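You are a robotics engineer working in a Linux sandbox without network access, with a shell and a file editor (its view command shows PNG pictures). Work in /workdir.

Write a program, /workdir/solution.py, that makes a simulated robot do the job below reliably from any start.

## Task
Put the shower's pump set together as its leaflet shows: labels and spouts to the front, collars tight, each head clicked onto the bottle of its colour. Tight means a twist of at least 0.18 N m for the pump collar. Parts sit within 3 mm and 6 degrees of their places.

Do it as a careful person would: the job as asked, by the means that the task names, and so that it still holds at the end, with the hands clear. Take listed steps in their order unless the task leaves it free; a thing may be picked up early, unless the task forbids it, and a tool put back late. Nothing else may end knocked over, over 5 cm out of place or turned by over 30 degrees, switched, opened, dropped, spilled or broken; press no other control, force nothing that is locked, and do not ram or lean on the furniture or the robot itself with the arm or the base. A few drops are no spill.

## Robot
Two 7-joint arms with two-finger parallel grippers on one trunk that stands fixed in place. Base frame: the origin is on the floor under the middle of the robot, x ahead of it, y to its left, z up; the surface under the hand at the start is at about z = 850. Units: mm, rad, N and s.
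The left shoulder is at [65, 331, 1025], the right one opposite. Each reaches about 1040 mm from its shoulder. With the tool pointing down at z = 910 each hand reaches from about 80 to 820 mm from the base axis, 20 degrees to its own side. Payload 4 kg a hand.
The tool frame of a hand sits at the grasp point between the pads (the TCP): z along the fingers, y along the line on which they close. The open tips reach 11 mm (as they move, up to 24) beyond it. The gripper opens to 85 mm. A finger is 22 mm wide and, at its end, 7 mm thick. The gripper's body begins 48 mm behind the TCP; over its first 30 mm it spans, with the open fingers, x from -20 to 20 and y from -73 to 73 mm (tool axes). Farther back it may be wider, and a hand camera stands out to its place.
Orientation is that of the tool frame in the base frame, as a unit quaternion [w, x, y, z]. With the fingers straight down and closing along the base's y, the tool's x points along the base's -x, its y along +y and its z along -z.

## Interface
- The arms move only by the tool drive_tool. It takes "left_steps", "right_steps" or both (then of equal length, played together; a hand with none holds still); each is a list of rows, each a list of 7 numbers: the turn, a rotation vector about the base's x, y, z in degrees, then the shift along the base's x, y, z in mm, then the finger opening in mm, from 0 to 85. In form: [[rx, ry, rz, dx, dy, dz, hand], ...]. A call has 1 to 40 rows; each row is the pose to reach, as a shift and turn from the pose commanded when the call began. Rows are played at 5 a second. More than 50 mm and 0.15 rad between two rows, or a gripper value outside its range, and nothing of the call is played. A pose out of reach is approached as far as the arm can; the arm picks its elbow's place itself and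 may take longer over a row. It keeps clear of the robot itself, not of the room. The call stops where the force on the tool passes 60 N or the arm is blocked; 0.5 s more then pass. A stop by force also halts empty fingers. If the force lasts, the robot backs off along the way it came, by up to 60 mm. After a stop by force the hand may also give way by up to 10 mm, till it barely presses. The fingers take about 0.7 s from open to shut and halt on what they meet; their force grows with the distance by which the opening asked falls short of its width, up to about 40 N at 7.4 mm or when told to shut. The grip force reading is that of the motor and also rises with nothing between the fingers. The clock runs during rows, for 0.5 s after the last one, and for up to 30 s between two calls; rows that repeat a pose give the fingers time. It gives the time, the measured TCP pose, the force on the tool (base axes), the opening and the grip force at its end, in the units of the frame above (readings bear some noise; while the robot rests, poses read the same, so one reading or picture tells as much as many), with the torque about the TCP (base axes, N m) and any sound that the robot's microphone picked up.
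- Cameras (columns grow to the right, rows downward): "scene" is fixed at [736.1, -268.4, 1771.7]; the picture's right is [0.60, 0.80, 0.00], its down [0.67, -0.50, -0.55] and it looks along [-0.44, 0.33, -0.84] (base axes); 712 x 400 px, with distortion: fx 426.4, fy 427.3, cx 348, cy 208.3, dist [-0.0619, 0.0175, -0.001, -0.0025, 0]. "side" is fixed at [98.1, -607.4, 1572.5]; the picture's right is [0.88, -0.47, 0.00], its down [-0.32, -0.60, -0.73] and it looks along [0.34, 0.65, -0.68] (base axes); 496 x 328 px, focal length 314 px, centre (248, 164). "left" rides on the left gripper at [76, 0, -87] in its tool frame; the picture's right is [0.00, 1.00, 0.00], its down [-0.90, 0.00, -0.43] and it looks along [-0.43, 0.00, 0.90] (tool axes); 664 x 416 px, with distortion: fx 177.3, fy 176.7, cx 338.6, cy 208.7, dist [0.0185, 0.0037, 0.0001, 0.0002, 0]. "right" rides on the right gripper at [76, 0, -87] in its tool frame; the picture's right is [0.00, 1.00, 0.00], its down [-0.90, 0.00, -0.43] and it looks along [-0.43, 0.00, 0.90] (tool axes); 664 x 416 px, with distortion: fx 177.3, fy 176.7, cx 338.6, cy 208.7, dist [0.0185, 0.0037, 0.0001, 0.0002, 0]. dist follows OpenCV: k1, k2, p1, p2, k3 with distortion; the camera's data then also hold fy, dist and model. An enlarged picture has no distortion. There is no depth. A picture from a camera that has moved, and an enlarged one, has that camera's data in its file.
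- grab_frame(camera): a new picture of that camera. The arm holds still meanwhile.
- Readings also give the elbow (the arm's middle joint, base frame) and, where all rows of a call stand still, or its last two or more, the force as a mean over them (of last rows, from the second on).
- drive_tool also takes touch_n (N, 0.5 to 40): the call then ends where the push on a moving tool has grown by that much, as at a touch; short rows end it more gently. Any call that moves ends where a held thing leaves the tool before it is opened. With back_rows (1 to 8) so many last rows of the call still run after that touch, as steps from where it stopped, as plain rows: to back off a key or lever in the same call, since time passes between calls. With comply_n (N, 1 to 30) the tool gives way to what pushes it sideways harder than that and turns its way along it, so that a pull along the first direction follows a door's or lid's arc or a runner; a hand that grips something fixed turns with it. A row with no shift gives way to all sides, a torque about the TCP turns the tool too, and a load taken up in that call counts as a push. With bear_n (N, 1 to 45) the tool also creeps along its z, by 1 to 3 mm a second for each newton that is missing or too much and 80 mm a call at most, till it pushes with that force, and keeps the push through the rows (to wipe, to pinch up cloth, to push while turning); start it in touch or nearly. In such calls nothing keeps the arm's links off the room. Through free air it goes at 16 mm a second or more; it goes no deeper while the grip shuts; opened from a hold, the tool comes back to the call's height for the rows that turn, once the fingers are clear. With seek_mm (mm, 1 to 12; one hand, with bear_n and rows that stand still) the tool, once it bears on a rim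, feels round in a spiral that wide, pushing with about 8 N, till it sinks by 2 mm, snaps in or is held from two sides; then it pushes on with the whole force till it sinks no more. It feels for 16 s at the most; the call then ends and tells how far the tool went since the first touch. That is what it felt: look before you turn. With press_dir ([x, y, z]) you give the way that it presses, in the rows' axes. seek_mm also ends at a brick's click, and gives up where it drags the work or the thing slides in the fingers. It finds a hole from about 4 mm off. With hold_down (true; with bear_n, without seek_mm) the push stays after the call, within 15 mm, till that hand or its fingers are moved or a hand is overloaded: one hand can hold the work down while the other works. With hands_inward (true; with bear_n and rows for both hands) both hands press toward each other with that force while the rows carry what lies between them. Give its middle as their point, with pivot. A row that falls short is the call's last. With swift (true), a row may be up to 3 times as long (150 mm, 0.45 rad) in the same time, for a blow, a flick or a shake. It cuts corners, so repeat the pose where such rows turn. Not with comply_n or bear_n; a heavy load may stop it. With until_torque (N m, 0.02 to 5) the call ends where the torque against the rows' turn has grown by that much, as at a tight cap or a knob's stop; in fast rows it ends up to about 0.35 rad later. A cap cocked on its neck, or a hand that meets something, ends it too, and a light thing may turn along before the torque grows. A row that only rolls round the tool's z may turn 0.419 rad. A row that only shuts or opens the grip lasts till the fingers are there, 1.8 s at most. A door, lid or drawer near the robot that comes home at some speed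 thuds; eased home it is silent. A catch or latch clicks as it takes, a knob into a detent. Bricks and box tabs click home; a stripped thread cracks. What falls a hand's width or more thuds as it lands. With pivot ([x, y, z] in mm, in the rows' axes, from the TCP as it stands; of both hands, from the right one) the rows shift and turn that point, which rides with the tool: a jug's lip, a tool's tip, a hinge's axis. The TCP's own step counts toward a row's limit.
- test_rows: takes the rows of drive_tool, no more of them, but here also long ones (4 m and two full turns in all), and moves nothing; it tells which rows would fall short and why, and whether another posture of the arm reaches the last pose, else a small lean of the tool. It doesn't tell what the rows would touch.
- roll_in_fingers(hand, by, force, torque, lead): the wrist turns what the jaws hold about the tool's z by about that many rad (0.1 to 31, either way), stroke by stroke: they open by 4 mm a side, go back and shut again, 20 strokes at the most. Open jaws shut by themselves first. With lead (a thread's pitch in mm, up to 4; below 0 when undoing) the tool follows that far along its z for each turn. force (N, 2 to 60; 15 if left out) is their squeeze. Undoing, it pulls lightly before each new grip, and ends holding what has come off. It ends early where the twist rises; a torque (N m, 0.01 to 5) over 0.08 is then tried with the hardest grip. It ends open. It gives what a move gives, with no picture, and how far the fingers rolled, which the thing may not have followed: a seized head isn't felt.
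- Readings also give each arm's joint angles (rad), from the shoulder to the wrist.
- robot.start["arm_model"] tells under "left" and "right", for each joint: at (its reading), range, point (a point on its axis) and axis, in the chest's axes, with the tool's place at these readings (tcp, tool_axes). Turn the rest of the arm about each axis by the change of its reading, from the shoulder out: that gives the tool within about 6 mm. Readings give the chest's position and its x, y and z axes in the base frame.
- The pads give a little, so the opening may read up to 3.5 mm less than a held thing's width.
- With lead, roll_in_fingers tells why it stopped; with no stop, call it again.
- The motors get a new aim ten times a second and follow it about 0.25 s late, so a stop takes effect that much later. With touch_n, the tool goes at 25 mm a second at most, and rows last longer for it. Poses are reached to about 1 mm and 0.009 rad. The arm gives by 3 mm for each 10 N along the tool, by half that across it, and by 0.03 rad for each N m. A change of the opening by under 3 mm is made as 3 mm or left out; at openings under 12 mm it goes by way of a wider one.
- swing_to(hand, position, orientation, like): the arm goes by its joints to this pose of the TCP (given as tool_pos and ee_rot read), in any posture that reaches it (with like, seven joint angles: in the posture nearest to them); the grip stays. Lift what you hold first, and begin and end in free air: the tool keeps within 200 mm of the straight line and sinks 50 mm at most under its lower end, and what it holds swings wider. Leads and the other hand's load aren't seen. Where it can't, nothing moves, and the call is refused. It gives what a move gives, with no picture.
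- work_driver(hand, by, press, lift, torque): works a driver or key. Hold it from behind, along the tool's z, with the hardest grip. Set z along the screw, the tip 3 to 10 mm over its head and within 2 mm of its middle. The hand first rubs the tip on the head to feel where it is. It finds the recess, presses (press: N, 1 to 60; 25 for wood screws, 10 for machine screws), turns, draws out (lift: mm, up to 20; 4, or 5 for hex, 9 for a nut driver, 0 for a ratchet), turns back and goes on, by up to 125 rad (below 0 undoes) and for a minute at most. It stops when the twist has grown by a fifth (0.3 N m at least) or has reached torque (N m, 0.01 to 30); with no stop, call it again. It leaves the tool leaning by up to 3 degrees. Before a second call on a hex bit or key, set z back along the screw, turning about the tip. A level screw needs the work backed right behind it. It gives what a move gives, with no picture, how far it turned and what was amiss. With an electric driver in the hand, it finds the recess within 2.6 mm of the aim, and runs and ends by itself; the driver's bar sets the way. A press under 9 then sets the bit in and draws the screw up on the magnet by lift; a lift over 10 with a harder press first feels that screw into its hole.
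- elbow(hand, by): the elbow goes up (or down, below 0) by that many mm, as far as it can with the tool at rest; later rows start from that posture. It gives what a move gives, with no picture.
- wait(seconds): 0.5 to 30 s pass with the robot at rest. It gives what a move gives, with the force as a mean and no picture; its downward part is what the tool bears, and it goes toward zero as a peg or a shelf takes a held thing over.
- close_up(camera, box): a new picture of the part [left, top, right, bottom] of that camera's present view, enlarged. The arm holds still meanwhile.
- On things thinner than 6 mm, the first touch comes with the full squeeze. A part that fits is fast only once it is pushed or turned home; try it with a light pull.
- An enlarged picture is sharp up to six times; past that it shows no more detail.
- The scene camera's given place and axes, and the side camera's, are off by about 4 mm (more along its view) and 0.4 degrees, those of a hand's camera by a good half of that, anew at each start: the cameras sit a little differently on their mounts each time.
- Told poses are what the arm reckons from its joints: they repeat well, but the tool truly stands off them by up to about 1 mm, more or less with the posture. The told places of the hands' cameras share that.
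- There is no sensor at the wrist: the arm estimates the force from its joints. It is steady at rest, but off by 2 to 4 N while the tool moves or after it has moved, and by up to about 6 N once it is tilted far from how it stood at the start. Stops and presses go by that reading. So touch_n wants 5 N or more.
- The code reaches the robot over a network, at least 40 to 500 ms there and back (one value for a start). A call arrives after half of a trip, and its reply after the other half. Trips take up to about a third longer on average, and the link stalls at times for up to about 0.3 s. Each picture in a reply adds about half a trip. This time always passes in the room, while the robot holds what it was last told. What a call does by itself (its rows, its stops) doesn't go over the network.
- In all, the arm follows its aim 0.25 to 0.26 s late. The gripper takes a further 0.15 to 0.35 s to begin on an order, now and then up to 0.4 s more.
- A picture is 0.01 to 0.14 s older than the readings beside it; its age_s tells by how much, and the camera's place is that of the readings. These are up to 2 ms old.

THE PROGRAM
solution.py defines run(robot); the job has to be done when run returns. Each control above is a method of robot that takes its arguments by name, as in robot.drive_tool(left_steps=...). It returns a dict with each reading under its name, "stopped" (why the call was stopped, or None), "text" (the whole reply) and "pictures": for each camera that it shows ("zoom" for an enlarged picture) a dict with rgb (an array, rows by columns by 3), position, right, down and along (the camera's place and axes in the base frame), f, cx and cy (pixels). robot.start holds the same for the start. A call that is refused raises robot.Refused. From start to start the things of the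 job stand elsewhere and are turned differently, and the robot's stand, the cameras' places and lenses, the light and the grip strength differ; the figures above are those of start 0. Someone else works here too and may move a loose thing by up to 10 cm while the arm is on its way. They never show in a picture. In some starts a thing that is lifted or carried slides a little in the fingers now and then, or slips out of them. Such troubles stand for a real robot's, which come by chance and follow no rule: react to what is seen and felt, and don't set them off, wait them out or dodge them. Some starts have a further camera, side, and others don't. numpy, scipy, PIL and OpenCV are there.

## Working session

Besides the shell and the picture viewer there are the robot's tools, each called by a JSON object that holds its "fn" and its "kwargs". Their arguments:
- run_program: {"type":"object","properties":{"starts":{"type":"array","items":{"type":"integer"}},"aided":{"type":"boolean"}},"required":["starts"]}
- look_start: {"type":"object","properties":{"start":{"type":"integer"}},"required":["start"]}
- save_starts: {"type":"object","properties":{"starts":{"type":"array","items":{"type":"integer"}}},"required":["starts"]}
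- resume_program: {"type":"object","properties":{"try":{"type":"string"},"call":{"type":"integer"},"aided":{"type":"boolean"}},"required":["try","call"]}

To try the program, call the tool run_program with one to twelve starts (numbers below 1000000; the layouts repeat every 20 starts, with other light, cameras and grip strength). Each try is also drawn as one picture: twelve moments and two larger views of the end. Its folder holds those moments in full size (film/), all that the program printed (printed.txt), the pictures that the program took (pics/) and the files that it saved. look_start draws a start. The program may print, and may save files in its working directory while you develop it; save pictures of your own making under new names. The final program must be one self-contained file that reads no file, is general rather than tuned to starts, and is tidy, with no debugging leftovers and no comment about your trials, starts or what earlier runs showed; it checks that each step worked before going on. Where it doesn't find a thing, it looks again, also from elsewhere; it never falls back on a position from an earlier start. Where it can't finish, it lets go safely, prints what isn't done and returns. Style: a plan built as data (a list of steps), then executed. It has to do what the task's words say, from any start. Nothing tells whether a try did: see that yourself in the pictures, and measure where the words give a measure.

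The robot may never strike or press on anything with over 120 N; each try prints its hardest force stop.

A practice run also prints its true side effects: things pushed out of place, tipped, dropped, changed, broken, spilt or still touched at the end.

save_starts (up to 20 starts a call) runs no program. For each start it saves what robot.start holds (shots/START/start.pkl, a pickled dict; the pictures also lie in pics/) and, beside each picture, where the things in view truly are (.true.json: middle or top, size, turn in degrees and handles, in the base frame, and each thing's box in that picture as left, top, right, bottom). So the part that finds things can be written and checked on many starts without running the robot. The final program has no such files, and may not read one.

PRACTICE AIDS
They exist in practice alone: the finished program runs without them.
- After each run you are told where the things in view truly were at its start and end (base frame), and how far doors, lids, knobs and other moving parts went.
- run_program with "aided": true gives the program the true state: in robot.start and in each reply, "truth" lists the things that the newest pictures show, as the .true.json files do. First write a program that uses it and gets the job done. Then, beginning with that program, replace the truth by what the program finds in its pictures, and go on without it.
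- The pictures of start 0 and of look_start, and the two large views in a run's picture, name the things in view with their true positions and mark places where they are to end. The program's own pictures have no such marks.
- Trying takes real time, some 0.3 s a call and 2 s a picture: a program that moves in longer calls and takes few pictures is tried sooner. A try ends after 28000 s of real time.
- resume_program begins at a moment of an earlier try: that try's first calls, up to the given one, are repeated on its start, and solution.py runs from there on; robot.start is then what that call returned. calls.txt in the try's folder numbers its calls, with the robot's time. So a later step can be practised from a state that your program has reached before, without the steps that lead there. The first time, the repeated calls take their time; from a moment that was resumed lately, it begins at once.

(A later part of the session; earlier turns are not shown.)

```bash
cd /workdir && cat src/10_geometry.py src/20_shapes.py
```

```text
import functools
import itertools
from dataclasses import dataclass, field

import cv2
import numpy as np
from scipy.optimize import least_squares
from scipy.spatial.transform import Rotation

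# ---------------------------------------------------------------------------
# Geometry. Lengths are in mm, angles in degrees, poses are 4 x 4 matrices.
# ---------------------------------------------------------------------------

UP = np.array([0.0, 0.0, 1.0])
norm = np.linalg.norm
inv = np.linalg.inv


def unit(v):
    return v / (norm(v, axis=-1, keepdims=True) + 1e-12)


def wrap(angle):
    return (angle + 180.0) % 360.0 - 180.0


def heading(v):
    return float(np.degrees(np.arctan2(v[1], v[0])))


def angle_between(a, b):
    return float(np.degrees(np.arccos(np.clip(unit(a) @ unit(b), -1.0, 1.0))))


def shift(x=0.0, y=0.0, z=0.0):
    pose = np.eye(4)
    pose[:3, 3] = x, y, z
    return pose


def turn(x=0.0, y=0.0, z=0.0):
    pose = np.eye(4)
    pose[:3, :3] = cv2.Rodrigues(np.radians([x, y, z]).astype(float))[0]
    return pose


def turn_vector(pose):
    return Rotation.from_matrix(pose[:3, :3]).as_rotvec(degrees=True)


def turn_onto(a, b):
    """The least turn that takes direction a to direction b."""
    return turn(*(unit(np.cross(a, b)) * angle_between(a, b)))


def carry(pose, points):
    return np.asarray(points, float) @ pose[:3, :3].T + pose[:3, 3]


def lean_of(pose):
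    return angle_between(pose[:3, 2], UP)


def span(low, high, step):
    return np.linspace(low, high, int(round((high - low) / step)) + 1)


def grid(*axes):
    return np.stack(np.meshgrid(*axes, indexing="ij"), -1).reshape(-1, len(axes)).astype(float)


# An edge is a table of samples: point, tangent, radius, slope. Where the radius
# is not zero, the point lies on the axis of a round body and the edge is that
# body's outline as the camera sees it.


def line(a, b, r0=0.0, r1=0.0, step=1.2):
    a, b = np.array(a, float), np.array(b, float)
    length = norm(b - a)
    count = max(2, int(length / step))
    t = ((np.arange(count) + 0.5) / count)[:, None]
    slope = (abs(r1) - abs(r0)) / length
    return np.hstack([a + t * (b - a), 0 * t + unit(b - a), r0 + t * (r1 - r0), 0 * t + slope])


def flanks(a, b, r0, r1, step=1.2):
    return np.vstack([line(a, b, r0, r1, step), line(a, b, -r0, -r1, step)])


def ring(z, r, x=0.0, y=0.0, step=1.2):
    t = np.linspace(0, 2 * np.pi, max(12, int(2 * np.pi * r / step)), endpoint=False)
    c, s, o = np.cos(t), np.sin(t), 0 * t
    return np.stack([x + r * c, y + r * s, z + o, -s, c, o, o, o], 1)


def polygon(corners, step=3.0):
    return np.vstack([line(a, b, step=step) for a, b in zip(corners, np.roll(corners, 1, 0))])


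def rectangle(x, y, z, half_x, half_y, step=3.0):
    signs = ((-1, -1), (1, -1), (1, 1), (-1, 1))
    return polygon([(x + i * half_x, y + j * half_y, z) for i, j in signs], step)


class Rod:
    """A solid cylinder or cut cone from a to b; plain numbers are heights on the z axis."""

    def __init__(self, a, b, r0, r1=None):
        self.a, self.b = (UP * end if np.isscalar(end) else np.array(end, float) for end in (a, b))
        self.r0, self.r1 = r0, r0 if r1 is None else r1
        self.length, self.axis = norm(self.b - self.a), unit(self.b - self.a)

    def distance(self, points):
        offset = points - self.a
        along = offset @ self.axis
        radial = np.sqrt(np.maximum(np.einsum("...i,...i", offset, offset) - along**2, 0))
        side = radial - self.r0 - (self.r1 - self.r0) * np.clip(along / self.length, 0, 1)
        end = np.maximum(-along, along - self.length)
        return np.where((side > 0) & (end > 0), np.hypot(side, end), np.maximum(side, end))

    def outline(self):
        return [flanks(self.a, self.b, self.r0, self.r1)]

    def surface(self):
        step = max(4.0, max(self.r0, self.r1) / 3.5)
        frame = shift(*self.a) @ turn_onto(UP, self.axis)
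        heights = span(0, self.length, min(step, self.length))
        rings = [(z, np.interp(z, (0, self.length), (self.r0, self.r1))) for z in heights]
        rings += [(z, r) for z, top in (rings[0], rings[-1]) for r in np.arange(step / 2, top, step)]
        return carry(frame, np.vstack([ring(z, r, step=step)[:, :3] for z, r in rings]))


class Block:
    """A solid box between two corners, with its edges rounded by a radius."""

    def __init__(self, low, high, radius=0.0):
        self.middle = (np.array(low, float) + high) / 2
        self.half = abs(np.array(high, float) - low) / 2
        self.radius = radius

    def distance(self, points):
        q = abs(points - self.middle) - self.half + self.radius
        return norm(np.maximum(q, 0), axis=-1) + np.minimum(q.max(-1), 0) - self.radius

    def outline(self):
        if not self.radius:
            return []
        corners = self.middle + grid((-1, 1), (-1, 1), (-1, 1)) * (self.half - self.radius)
        pairs = [(a, b) for a, b in itertools.combinations(corners, 2) if np.sum(a != b) == 1]
        return [flanks(a, b, self.radius, self.radius, 2.5) for a, b in pairs]

    def surface(self):
        step = max(4.0, np.median(self.half) / 2.2)
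        points = grid(*(span(-h, h, min(step, 2 * h)) for h in self.half))
        return self.middle + points[(abs(points) > self.half - 1e-6).any(1)]


class Shape:
    """A rigid body: the solids that it is made of and the edges that show in pictures."""

    def __init__(self, solids, edges=(), outlined=True):
        self.solids = solids
        self.edges = np.vstack([*edges, *(e for s in solids for e in s.outline() if outlined)])
        self.skin = self.surface()
        self.middle = (self.skin.min(0) + self.skin.max(0)) / 2
        self.half = self.skin.max(0) - self.middle
        self.reach = norm(self.skin - self.middle, axis=1).max()

    def surface(self):
        points = np.vstack([solid.surface() for solid in self.solids])
        return points[self.distance(points) > -0.1]

    def distance(self, points):
        return np.min([solid.distance(points) for solid in self.solids], 0)

    def gap(self, pose, points, limit):
        """The distance of each point from the body at that pose, up to a limit."""
        local = carry(inv(pose), points)
        near = np.all(abs(local - self.middle) < self.half + limit, -1)
        gaps = np.full(near.shape, float(limit))
        if near.any():
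            gaps[near] = np.minimum(self.distance(local[near]), limit)
        return gaps

    def hides(self, pose, points, eye, margin=-0.12):
        """Which points the body hides from the eye."""
        rays = unit(eye - points)
        to_middle = carry(pose, self.middle) - points
        nearest = np.sum(to_middle * rays, 1)
        tested = (norm(to_middle - rays * nearest[:, None], axis=1) < self.reach + 1) & (nearest > -self.reach)
        steps = np.arange(0, 2 * self.reach, min(2.5, max(1.0, self.reach / 30)))
        along = np.maximum(nearest[tested] - self.reach, 0.6)[:, None] + steps
        marched = points[tested, None] + rays[tested, None] * along[..., None]
        tested[tested] = (self.gap(pose, marched, 3.0) < margin).any(1)
        return tested

    def contour(self, pose, eye):
        """Points and tangents of all edges as seen from the eye, and which of them exist."""
        points, tangents = carry(pose, self.edges[:, :3]), self.edges[:, 3:6] @ pose[:3, :3].T
        radius, slope = self.edges[:, 6:7], self.edges[:, 7:8]
        along = np.sum((eye - points) * tangents, 1, keepdims=True)
        across = eye - points - along * tangents
        cosine = (abs(radius) + slope * along) / (norm(across, axis=1, keepdims=True) + 1e-9)
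        sine = np.sign(radius) * np.sqrt(np.maximum(1 - cosine**2, 0))
        outward = cosine * unit(across) + sine * np.cross(tangents, unit(across))
        return points + abs(radius) * outward, tangents + slope * outward, abs(cosine[:, 0]) < 0.97


# ---------------------------------------------------------------------------
# The shapes of the kit. Each origin is the middle of the foot; the front is -y.
# ---------------------------------------------------------------------------

POCKETS = {"orange": (-76, 24), "green": (0, 24), "blue": (76, 24)}
FUNNEL_SOCKET, BRUSH_SOCKET = (-40, -34), (45, -34)
CADDY_FLOOR, TRAY_FLOOR = 16.0, 5.0


def post(x, y, low, high, radius):
    return Rod((x, y, low), (x, y, high), radius)


def caddy_shape():
    solids, edges = [Block((-120, -60, 0), (120, 60, CADDY_FLOOR), 2)], []
    for (x, y), top, outer, inner in ((FUNNEL_SOCKET, 40, 10.3, 4.9), (BRUSH_SOCKET, 44, 11.8, 6.4)):
        solids.append(post(x, y, CADDY_FLOOR, top, outer))
        edges += [ring(top, outer, x, y), ring(top, inner, x, y)]
    for x, y in POCKETS.values():
        edges += [rectangle(x, y, 41.7, half, half) for half in (26.85, 32.7)]
        for side in (-1, 1):
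            solids.append(Block((x + side * 26.85, y - 32.7, 16), (x + side * 32.7, y + 32.7, 41.7)))
            solids.append(Block((x - 32.7, y + side * 26.85, 16), (x + 32.7, y + side * 32.7, 41.7)))
    return Shape(solids, edges)


def tray_shape(holders):
    solids = [Block((-125, -130, 0), (125, 130, TRAY_FLOOR))]
    for side in (-1, 1):
        solids.append(Block((side * 122, -130, 0), (side * 125, 130, 8)))
        solids.append(Block((-125, side * 127, 0), (125, side * 130, 8)))
    solids += [post(x, y, TRAY_FLOOR, top, radius) for x, y, top, radius in holders]
    rims = [ring(top, radius, x, y, 3.0) for x, y, top, radius in holders]
    return Shape(solids, [rectangle(0, 0, z, 125, 130, 5.0) for z in (0, 8)] + rims)


def tip_of(opening):
    """How far the finger tips reach beyond the TCP; they swing on links of 57.5 mm."""
    return np.sqrt(57.5**2 - (opening / 2 - 5.7) ** 2) - 33.6


@functools.lru_cache(maxsize=64)
def gripper_shape(opening):
    """The hand in its tool frame: palm, wrist, plug, camera and both fingers."""
    tip, y = tip_of(opening), opening / 2 - 0.1
    solids = [
        Block((-22, -74, -95), (22, 74, -55)),
        Block((-24, -43, -80), (24, 43, -48)),
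        Rod(-200, -76, 47),
        Block((-68, -22, -140), (80, 22, -88)),
        Rod((76, 0, -87), (90, 0, -117), 30),
    ]
    edges = []
    for s in (-1, 1):
        solids += [
            Block((-11, s * y, tip - 37.5), (11, s * (y + 6.7), tip)),
            Block((-8, s * (y + 5), tip - 38), (8, s * (y + 13.5), tip - 18)),
            Block((-19.5, s * (y + 1), tip - 58), (19.5, s * (y + 16), tip - 38)),
            Block((-14, s * (y + 1), -60), (14, s * (y + 32), tip - 43)),
            Rod((0, s * (y + 25), tip - 53), (0, s * 60, -68), 9),
        ]
        edges += [
            line((-10.5, s * y, tip - 5), (-10.5, s * y, tip - 25)),
            line((-7, s * y, tip), (7, s * y, tip)),
            line((11, s * (y + 1.5), tip), (11, s * (y + 6), tip), step=0.3),
            line((11, s * (y + 6.7), tip), (11, s * (y + 6.7), tip - 17)),
            line((11, s * (y + 1.58), tip - 3), (11, s * (y + 1.58), tip - 25)),
        ]
    return Shape(solids, edges, outlined=False)


CADDY = caddy_shape()
SMALL_PARTS_TRAY = tray_shape([(x, y, 11, 9.7) for x in (-42, -92) for y in (94, 38, -18)])
TALL_PARTS_TRAY = tray_shape(
    [(0, y, 35, 6) for y in (-90, -28, 35)] + [(-79, -69, 27, 7.5), (-78, 20, 30, 9.5)]
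)
LEAFLET_LEAN = turn(y=30.5)
LEAFLET = Shape(
    [Block((0, -212, 0), (6, 212, 303))],
    [polygon([(0, -212, 0), (0, 212, 0), (0, 212, 303), (0, -212, 303)], 6.0)],
)
BOTTLE = Shape(
    [Block((-25.85, -25.85, 0), (25.85, 25.85, 100), 6), Rod(100, 114, 12.4)],
    [ring(114, 12.4), ring(114, 10), ring(100, 12.4)],
)
BARREL = Shape(
    [Rod(108.3, 110.3, 12.25), Rod(69.5, 108.3, 9.1), Rod(62, 69.5, 2.7, 9.1), Rod(0, 62, 2.7)],
    [ring(110.3, 12.25), ring(108.3, 12.25), ring(110.3, 6.5), ring(69.5, 9.1), ring(0, 2.7)],
)
SPRING = Shape([Rod(0, 22, 6)], [ring(0, 6), ring(22, 6)])
PISTON = Shape(
    [Rod(0, 9.5, 6.05), Rod(9.5, 44, 4.1)],
    [ring(0.6, 6.05, step=0.8), ring(9.5, 6.05, step=0.8), ring(43.2, 4.1, step=0.6)],
)
COLLAR = Shape(
    [Rod(0, 14, 15.87), Rod(14, 16, 15.87, 14.95), Rod(16, 21, 14.95, 7)],
    [ring(0, 15.87), ring(16, 14.95), ring(21, 4.75, step=0.6)],
)
HEAD = Shape(
    [Rod(0, 22, 10.5), Rod((0, -8, 16), (0, -24, 15), 3.5), Rod((0, -24, 15), (0, -35, 10.5), 3.5)],
    [ring(0, 10.5), ring(20.3, 10.5)],
)
FUNNEL = Shape(
    [Rod(46, 56, 21), Rod(24, 46, 4.4, 21), Rod(0, 24, 4.4)],
    [ring(56, 21), ring(56, 18.5), ring(46, 21), ring(0, 4.4)],
)
BRUSH = Shape(
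    [Rod(68, 106, 10.45), Rod(60, 68, 1.2), Rod(0, 60, 6.03)],
    [ring(106, 10.1), ring(68, 10.45), ring(0, 6.03)],
)
```

```bash
cd /workdir && cat src/30_vision.py src/40_arm.py dev/e3.py dev/rec.py
```

```text
def picture_pose(picture):
    pose = shift(*picture["position"])
    axes = np.array([picture["right"], picture["down"], picture["along"]]).T
    pose[:3, :3] = Rotation.from_matrix(axes).as_matrix()
    return pose


class Camera:
    def __init__(self, told):
        self.told = told
        self.mount = told


class View:
    def __init__(self, picture, camera, tool, opening):
        self.picture, self.camera, self.tool, self.opening = picture, camera, tool, opening


# ---------------------------------------------------------------------------
# The arms.
# ---------------------------------------------------------------------------

FINGERS_DOWN = turn(x=180)


class Trouble(Exception):
    """Something did not work out; the step is looked at anew and tried again."""


def tool_pose(position, azimuth, tilt=(0, 0, 0)):
    """Fingers down with the camera toward the azimuth, then tilted by a turn vector."""
    return shift(*position) @ turn(*tilt) @ turn(z=azimuth) @ FINGERS_DOWN


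def azimuth_and_tilt(pose):
    tilt = turn_onto(-UP, pose[:3, 2])
    return heading((tilt.T @ pose)[:3, 0]), turn_vector(tilt)


class Arm:
    """One arm with its camera. It keeps the commanded pose, to which all rows refer."""

    def __init__(self, robot, side, readings):
        self.robot, self.side, self.readings = robot, side, readings
        self.sign = 1 if side == "left" else -1
        self.shoulder = np.array(readings["arm_model"][side]["point"][0]) + readings["chest position"]
        self.aim = self.pose
        self.grip = min(85.0, self.opening)
        self.camera = Camera(inv(self.pose) @ picture_pose(readings["pictures"][side]))

    def read(self, name):
        return np.array(self.readings[f"{self.side}_{name}"], float)

    @property
    def pose(self):
        pose = shift(*self.read("tool_pos"))
        pose[:3, :3] = Rotation.from_quat(np.roll(self.read("ee_rot"), -1)).as_matrix()
        return pose

    @property
    def opening(self):
        return float(self.read("opening"))

    def call(self, control, **arguments):
        reply = getattr(self.robot, control)(**arguments)
        self.readings.update(reply)
        return reply

    def wrist_turn(self, pose):
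        """About how far the last joint is from the middle of its range at that pose."""
        return wrap(azimuth_and_tilt(pose)[0] - heading(pose[:3, 3] - self.shoulder))

    def play(self, poses, grips=None, **options):
        rows = [
            [*turn_vector(pose @ inv(self.aim)), *(pose - self.aim)[:3, 3], grip]
            for pose, grip in zip(poses, itertools.repeat(self.grip) if grips is None else grips)
        ]
        reply = self.call("drive_tool", **{f"{self.side}_steps": np.array(rows).tolist()}, **options)
        self.grip = float(rows[-1][6])
        astray = reply["stopped"] or "bear_n" in options or norm((self.pose - poses[-1])[:3, 3]) > 6
        self.aim = self.pose if astray else poses[-1]
        return reply

    def way_to(self, goal, step):
        """Poses along a straight line, turning the way round that the last joint allows."""
        (start, tilt), (end, end_tilt) = azimuth_and_tilt(self.aim), azimuth_and_tilt(goal)
        natural = heading(self.aim[:3, 3] - self.shoulder)
        by_joint = natural - self.sign * np.degrees(self.read("joint angles")[6])
        start = by_joint + wrap(start - by_joint)
        if abs(wrap(end - start)) < 15 and norm((goal - self.aim)[:2, 3]) < 60:
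            end = start + wrap(end - start)
        else:
            end = heading(goal[:3, 3] - self.shoulder) + self.wrist_turn(goal)
        first, last = np.r_[self.aim[:3, 3], start, tilt], np.r_[goal[:3, 3], end, end_tilt]
        count = int(max(norm((last - first)[:3]) / step, (abs(end - start) + norm(end_tilt - tilt)) / 8)) + 1
        return [tool_pose(p[:3], p[3], p[4:]) for p in np.linspace(first, last, count + 1)[1:]]

    def move(self, goal, step=35.0, grip=None):
        """Goes to the goal through free air."""
        if grip is not None:
            self.grip = float(grip)
        poses = self.way_to(goal, step) + [goal]
        for chunk in np.array_split(poses, (len(poses) + 20) // 21):
            reply = self.play(list(chunk))
            if reply["stopped"]:
                raise Trouble(f"the {self.side} arm was stopped: {reply['stopped']}")
        if norm((self.pose - goal)[:3, 3]) > 4 or norm(turn_vector(self.pose @ inv(goal))) > 3:
            self.aim = self.pose
            raise Trouble(f"the {self.side} arm fell short of its goal")

    def travel(self, goal, height, grip=None):
        """Goes up to the height, across, and down to the goal."""
        if self.aim[2, 3] < height - 1:
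            self.move(shift(z=height - self.aim[2, 3]) @ self.aim, 25.0)
        self.move(shift(z=max(0.0, height - goal[2, 3])) @ goal, grip=grip)
        if goal[2, 3] < height:
            self.move(goal, 25.0)

    def set_grip(self, opening, rows=4):
        return self.play([self.aim] * rows, [float(opening)] * rows)

    def look(self, point, width):
        """A close-up of the point that is at least that wide there, as far as the lens allows."""
        lens = self.robot.start["pictures"][self.side]
        size = np.array(lens["rgb"].shape[1::-1], float)
        seen = carry(inv(self.pose @ self.camera.mount), point)
        depth = max(seen[2], 20.0)
        half = size / 2 / np.clip(size[0] * depth / (lens["f"] * width), 1.3, 6.0)
        middle = np.clip(seen[:2] / depth * lens["f"] + (lens["cx"], lens["cy"]), half, size - half)
        box = [int(round(edge)) for edge in (*(middle - half), *(middle + half))]
        picture = self.call("close_up", camera=self.side, box=box)["pictures"]["zoom"]
        tool = picture_pose(picture) @ inv(self.camera.told)
        tool[:3, 3] = self.read("tool_pos")
        return View(picture, self.camera, tool, self.opening)


def run(robot):
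    R=dict(robot.start); T={t['name']:np.array(t['centre']) for t in R['truth']}
    arms=[Arm(robot,s,R) for s in('left','right')]
    for a in arms:
        a.move(shift(z=max(0,1150-a.aim[2,3]))@a.aim)
    for a in sorted(arms,key=lambda a:-abs(a.aim[1,3])):
        a.move(tool_pose((400,a.sign*220,1200),0))
    for a in arms:
        for y in(60,380): a.look((420,a.sign*y,850),760)
    park=lambda a:a.travel(tool_pose((300,a.sign*450,1180),0),1150)
    park(arms[1]); c=T['shower caddy base']; br=T['bottle brush']
    for a in arms:
        nat=heading(c-a.shoulder)
        for d,z in((-115,1050),(115,1050),(0,1130)):
            a.travel(tool_pose((c[0],c[1],z),nat+d),1050,40); a.look((c[0],c[1],870),420); a.look(carry(a.pose,(0,0,16)),88)
        if a.side=='left':
            t=br+(78,-20,0)
            for dy in(-150,0,150):
                a.travel(tool_pose((t[0]-76,t[1]+dy,1140),0),1100,85)
                for dx in(-70,70): a.look((t[0]+dx,t[1]+dy*.4,880),450)
        else:
            t=br+(78,-620,0)
            for dy in(100,0,-100):
                a.travel(tool_pose((t[0]-46,t[1]+dy,1060),0),1060,85)
                for dx in(-80,80): a.look((t[0]+dx,t[1]+dy*.4,860),310)
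        park(a)


# ---- development wrapper: records every call ----
import pickle as _pickle, sys as _sys, traceback as _tb
np.set_printoptions(precision=2, suppress=True, linewidth=200)
class _Rec:
    def __init__(s, robot):
        s._r = robot; s.start = robot.start; s.Refused = robot.Refused; s.log = [('start', {}, s._strip(robot.start))]; s.last = dict(robot.start)
    def _strip(s, r):
        q = dict(r); q['pictures'] = {a: {x: y for x, y in b.items() if x != 'rgb'} for a, b in r.get('pictures', {}).items()}; return q
    def __getattr__(s, n):
        def f(**k):
            try: r = getattr(s._r, n)(**k)
            except s.Refused as e:
                s.log.append((n, k, {'refused': str(e)})); print('   #', len(s.log) - 1, n, 'REFUSED', e); raise
            s.log.append((n, k, s._strip(r))); s.last.update(r)
            if n in ('close_up', 'grab_frame'): print('   #', len(s.log) - 1, 'pic', k['camera'])
            elif n == 'test_rows': print('   #', len(s.log) - 1, n, r['text'][:300])
            else:
                h = k.get('hand') or ('left' if 'left_steps' in k else 'right')
                x = ' | '.join(l for l in r['text'].split('\n') if not l.startswith(('left_', 'right_', 'chest', 't:', 'left joints', 'right joints')))
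                print('   #', len(s.log) - 1, n[:5], h[0], {a: b for a, b in k.items() if 'steps' not in a and a != 'hand'} or '', 't', r.get('t'), r[h + '_tool_pos'], 'F', r[h + '_wrist_force'], 'Tz', r[h + '_ft_torque'][2], 'op', r[h + '_opening'], r[h + '_finger_force'], 'j7', r[h + '_joint angles'][6], x)
            return r
        return f
_run = run
def run(robot):
    r = _Rec(robot); o = _sys.stdout; _sys.stdout = open('out.txt', 'w')
    try: _run(r)
    except Exception: _tb.print_exc(file=_sys.stdout); print(_tb.format_exc()[-600:], file=o)
    finally: _pickle.dump(r.log, open('log.pkl', 'wb')); _sys.stdout.close(); _sys.stdout = o
```

```bash
cd /workdir && cat dev/meas.py; echo ------; sed -n 1,60p dev/ba.py; cat mont.py; ls runs/007_start1 runs/007_start1/pics | head -90
```

```text
import sys; sys.path.insert(0,'/workdir/dev');sys.path.insert(0,'/workdir')
from ba import *; from mont import mont
exec(open('/workdir/src/10_geometry.py').read())
NOM=np.array([0,-75.7*.903+87*.43,-75.7*.43-87*.903])
class V:
    def __init__(s,c,x=np.zeros(6),src='tool'):
        s.c=c; s.rgb=c['rgb']; s.f=c['f']; s.centre=np.array([c['cx'],c['cy']])-.5; s.src=src; s.set(x)
        im=cv2.GaussianBlur(np.sqrt(s.rgb.astype(np.float32)+8)*20,(0,0),1.); s.gx=cv2.Sobel(im,-1,1,0)/8; s.gy=cv2.Sobel(im,-1,0,1)/8
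    def set(s,x):
        c=s.c; s.position=(c['position'] if s.src=='cam' else c['p']+c['A']@NOM)+c['R']@x[:3]; s.axes=c['A']@turn(*x[3:6])[:3,:3]
    def project(s,P):
        q=(P-s.position)@s.axes; return q[...,:2]/q[...,2:]*s.f+s.centre
    def ray(s,uv): return np.array([*((np.array(uv)-s.centre)/s.f),1])@s.axes.T
    def atz(s,uv,z): r=s.ray(uv); return s.position+r*(z-s.position[2])/r[2]
def samp(im,uv): return cv2.remap(im,uv[...,0].astype(np.float32),uv[...,1].astype(np.float32),cv2.INTER_LINEAR)
def vis(v,sh,T):
    P,t,ok=sh.contour(T,v.position); uv=v.project(P); ok&=(uv>5).all(1)&(uv<[658,409]).all(1); ok[ok]=~sh.hides(T,P[ok],v.position)
    d=unit(v.project(P+.1*t)-uv); return uv,np.c_[-d[:,1],d[:,0]],ok
def search(v,uv,n,R):
    s=np.arange(-R,R+.1,.5); q=uv[:,None]+n[:,None]*s[:,None]; gx,gy=samp(v.gx,q),samp(v.gy,q)
    g=norm(gx*n[:,None,:1]+gy*n[:,None,1:],axis=2); a=norm(gy*n[:,None,:1]-gx*n[:,None,1:],axis=2)
    pk=(g[:,1:-1]>g[:,:-2])&(g[:,1:-1]>=g[:,2:])&(g[:,1:-1]>1.5)&(g[:,1:-1]>2*a[:,1:-1])
    w=pk*np.sqrt(g[:,1:-1])*np.exp(-.5*(s[1:-1]/R*2)**2); k=w.argmax(1)+1; i=np.arange(len(k)); km=np.clip(k-2,0,len(s)-1); kp=np.clip(k+2,0,len(s)-1)
    o=s[k]+np.clip(.5*(g[i,km]-g[i,kp])/(g[i,km]-2*g[i,k]+g[i,kp]-1e-9),-.5,.5)
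    return uv+n*o[:,None],w.max(1)>0
def gfit(fn,x0,sig,Rs=(14,10,7,5,3,3)):
    """fn(x)->list of (view,shape,pose), may set view poses"""
    x0=np.array(x0,float); x=x0.copy()
    for R in Rs:
        O=[]
        for v,sh,T in fn(x):
            uv,n,ok=vis(v,sh,T); q,g=search(v,uv,n,R); O.append((q,n,ok&g))
        def res(x):
            return np.concatenate([np.sum((v.project(sh.contour(T,v.position)[0])-q)*n,1)[ok] for (v,sh,T),(q,n,ok) in zip(fn(x),O)])
        r=res(x); J=np.array([(res(x+e*1e-4)-r)/1e-4 for e in np.eye(len(x))]).T; d=np.zeros(len(x))
        for it in range(8):
            w=1/(1+((r+J@d)/(R/5))**2)**2; d=-np.linalg.solve(J.T@(J*w[:,None])+np.diag(1/np.square(sig)),J.T@(w*r)+(x-x0)/np.square(sig))
        x=x+d
    return x,np.median(abs(r+J@d))
def draw(v,sh,T,crop=True,size=330):
    uv,n,ok=vis(v,sh,T); uv=uv[ok]; lo,hi=uv.min(0)-15,uv.max(0)+15; c=(lo+hi)/2; k=size/max(hi-lo)
    M=np.array([[k,0,size/2-k*c[0]],[0,k,size/2-k*c[1]]]); im=cv2.warpAffine(v.rgb,M,(size,size),flags=cv2.INTER_CUBIC)
    for p in uv*k+M[:,2]: im[int(round(p[1])),int(round(p[0]))]=(0,255,255)
    return Image.fromarray(im)
def ortho(v,c,w,z0,z1,k=4):
    d=v.position-[*c,0]; u=unit(np.array([-d[1],d[0],0])); a,b=np.meshgrid(np.arange(-w,w,1/k),np.arange(z1,z0,-1/k))
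    im=samp(v.rgb,v.project(np.array([*c,0])+a[...,None]*u+b[...,None]*UP)).copy()
    for z in range(int(z0/10+1)*10-5,int(z1),10):
        y=int((z1-z)*k); cv2.line(im,(0,y),(12,y),(0,255,255)); cv2.putText(im,str(z-855),(12,y+4),0,.4,(0,255,255))
    return Image.fromarray(im)
def raw(f):
    c={k:np.array(v) if isinstance(v,list) else v for k,v in json.load(open(f[:-3]+'json')).items()}; c['rgb']=np.array(Image.open(f).convert('RGB'))
    c['A']=np.array([c['right'],c['down'],c['along']]).T; c['R']=np.eye(3); return V(c,src='cam')
------
import pickle,glob,json,numpy as np,cv2,sys
from PIL import Image
from scipy.spatial.transform import Rotation as Rot
from scipy.optimize import least_squares
np.set_printoptions(precision=2,suppress=True,linewidth=200)
def load(run):
    log=pickle.load(open(run+'/log.pkl','rb')); files=sorted(f for f in glob.glob(run+'/pics/*.png') if '/000_' not in f); out=[];k=0
    for i,(n,a,r,st) in enumerate(log):
        if n in('close_up','grab_frame'):
            c=dict(list(r['pictures'].values())[0]); c['rgb']=np.array(Image.open(files[k]).convert('RGB')); c['file']=files[k]; k+=1
            h=a['camera']; c['hand']=h; c['call']=i; c['truth']=r.get('truth')
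            if h in('left','right'):
                q=st[h+'_ee_rot']; c['p']=np.array(st[h+'_tool_pos']); c['R']=Rot.from_quat([*q[1:],q[0]]).as_matrix(); c['op']=st[h+'_opening']
            c['A']=np.array([c['right'],c['down'],c['along']]).T; out.append(c)
    return out
def ba(cs):
    sift=cv2.SIFT_create(contrastThreshold=0.015); F=[sift.detectAndCompute(cv2.cvtColor(c['rgb'],cv2.COLOR_RGB2GRAY),None) for c in cs]
    M=[]
    for i in range(len(cs)):
        for j in range(i):
            m=[a for a,b in cv2.BFMatcher().knnMatch(F[i][1],F[j][1],k=2) if a.distance<.75*b.distance]
            ray=lambda c,p:np.c_[(p+OFF-[c['cx'],c['cy']])/c['f'],np.ones(len(p))]
            M.append([i,j,ray(cs[i],np.array([F[i][0][a.queryIdx].pt for a in m])),ray(cs[j],np.array([F[j][0][a.trainIdx].pt for a in m]))])
    def res(x,pts=False):
        D=Rot.from_rotvec(np.radians(x[3:6])).as_matrix(); o=[];P=[]
        for i,j,a,b in M:
            pi=cs[i]['position']+cs[i]['R']@x[:3]; pj=cs[j]['position']+cs[j]['R']@x[:3]
            u=a@(cs[i]['A']@D).T; v=b@(cs[j]['A']@D).T; n=np.cross(u,v); nn=np.linalg.norm(n,axis=1); o.append(n@(pi-pj)/nn)
            P.append(pi+u*(np.sum(np.cross(pj-pi,v)*n,1)/nn**2)[:,None])
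        return (o,P) if pts else np.concatenate(o)
    x=least_squares(res,np.zeros(6),loss='cauchy',f_scale=1).x
    x=least_squares(res,x,loss='cauchy',f_scale=.2).x
    o,P=res(x,True); o=np.concatenate(o);P=np.concatenate(P); g=abs(o)<.5; z=P[g,2]
    hh,e=np.histogram(z,np.arange(845,860,.5))
    return x,g.sum(),np.median(abs(o[g])),np.median(z[abs(z-850)<3])
OFF=0.25
if __name__=='__main__':
  for run in sorted(glob.glob('runs/005_*')):
    L=load(run)
    for h in('left','right'):
        cs=[c for c in L if c['hand']==h]
        t=np.array([c['R'].T@(c['position']-c['p']) for c in cs])
        x,n,m,z=ba([c for c in cs if c['f']<450])
        al=np.mean([c['R'].T@c['A']@Rot.from_rotvec(np.radians(x[3:6])).as_matrix()[:,2] for c in cs],0)
        print(run,h,'told',t.mean(0),t.std(0),'delta',x,n,round(m,3),'table',round(z,2),'true',t.mean(0)+x[:3],al*100)
import sys
from PIL import Image, ImageDraw
def mont(files,out,cols=2,rot=False,scale=1.0,label=True):
    ims=[Image.open(f).convert('RGB') if isinstance(f,str) else f for f in files]
    if rot: ims=[i.rotate(180) for i in ims]
    ims=[i.resize((int(i.width*scale),int(i.height*scale)),Image.LANCZOS) for i in ims]
    w=max(i.width for i in ims);h=max(i.height for i in ims)
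    o=Image.new('RGB',(w*cols,h*((len(ims)+cols-1)//cols)))
    for k,i in enumerate(ims):
        if label and isinstance(files[k],str): ImageDraw.Draw(i).text((2,2),'/'.join(files[k].split('/')[-3:]),fill=(255,0,255))
        o.paste(i,(w*(k%cols),h*(k//cols)))
    o.save(out)
if __name__=='__main__':
    mont(sys.argv[5:],sys.argv[1],int(sys.argv[2]),sys.argv[3]=='1',float(sys.argv[4]))
runs/007_start1:
calls.txt
film
film.png
log.pkl
out.txt
pics
printed.txt
solution.py

runs/007_start1/pics:
000_left.json
000_left.png
000_right.json
000_right.png
000_scene.json
000_scene.png
000_side.json
000_side.png
009_zoom.json
009_zoom.png
010_zoom.json
010_zoom.png
011_zoom.json
011_zoom.png
012_zoom.json
012_zoom.png
016_zoom.json
016_zoom.png
018_zoom.json
018_zoom.png
022_zoom.json
022_zoom.png
023_zoom.json
023_zoom.png
025_zoom.json
025_zoom.png
027_zoom.json
027_zoom.png
029_zoom.json
029_zoom.png
030_zoom.json
030_zoom.png
033_zoom.json
033_zoom.png
034_zoom.json
034_zoom.png
036_zoom.json
036_zoom.png
037_zoom.json
037_zoom.png
042_zoom.json
042_zoom.png
043_zoom.json
043_zoom.png
047_zoom.json
047_zoom.png
048_zoom.json
048_zoom.png
051_zoom.json
051_zoom.png
052_zoom.json
052_zoom.png
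054_zoom.json
054_zoom.png
055_zoom.json
055_zoom.png
058_zoom.json
058_zoom.png
059_zoom.json
059_zoom.png
061_zoom.json
061_zoom.png
062_zoom.json
062_zoom.png
```

View /workdir/start0/pics/000_scene.png

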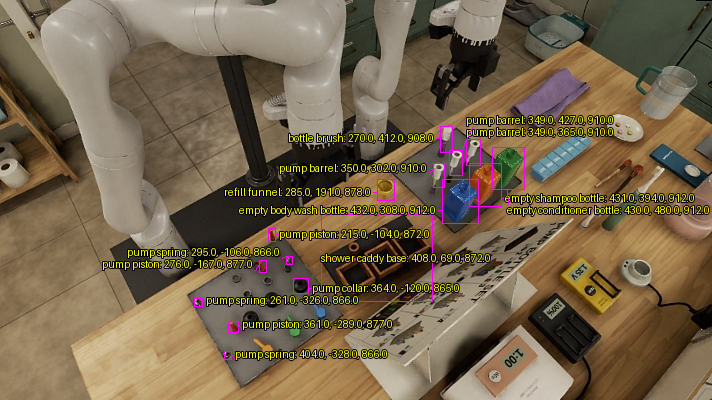

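```bash
cd /workdir && rm -f v/*.png && python mont.py v/a.png 4 0 0.6 $(ls runs/007_start1/pics/*zoom.png)
```

```text
(no output)
```

View /workdir/v/a.png

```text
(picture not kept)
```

```bash
cd /workdir && cat src/[1-4]*.py dev/e3.py dev/rec.py | cmp - solution.py && echo same
```

```text
same
```

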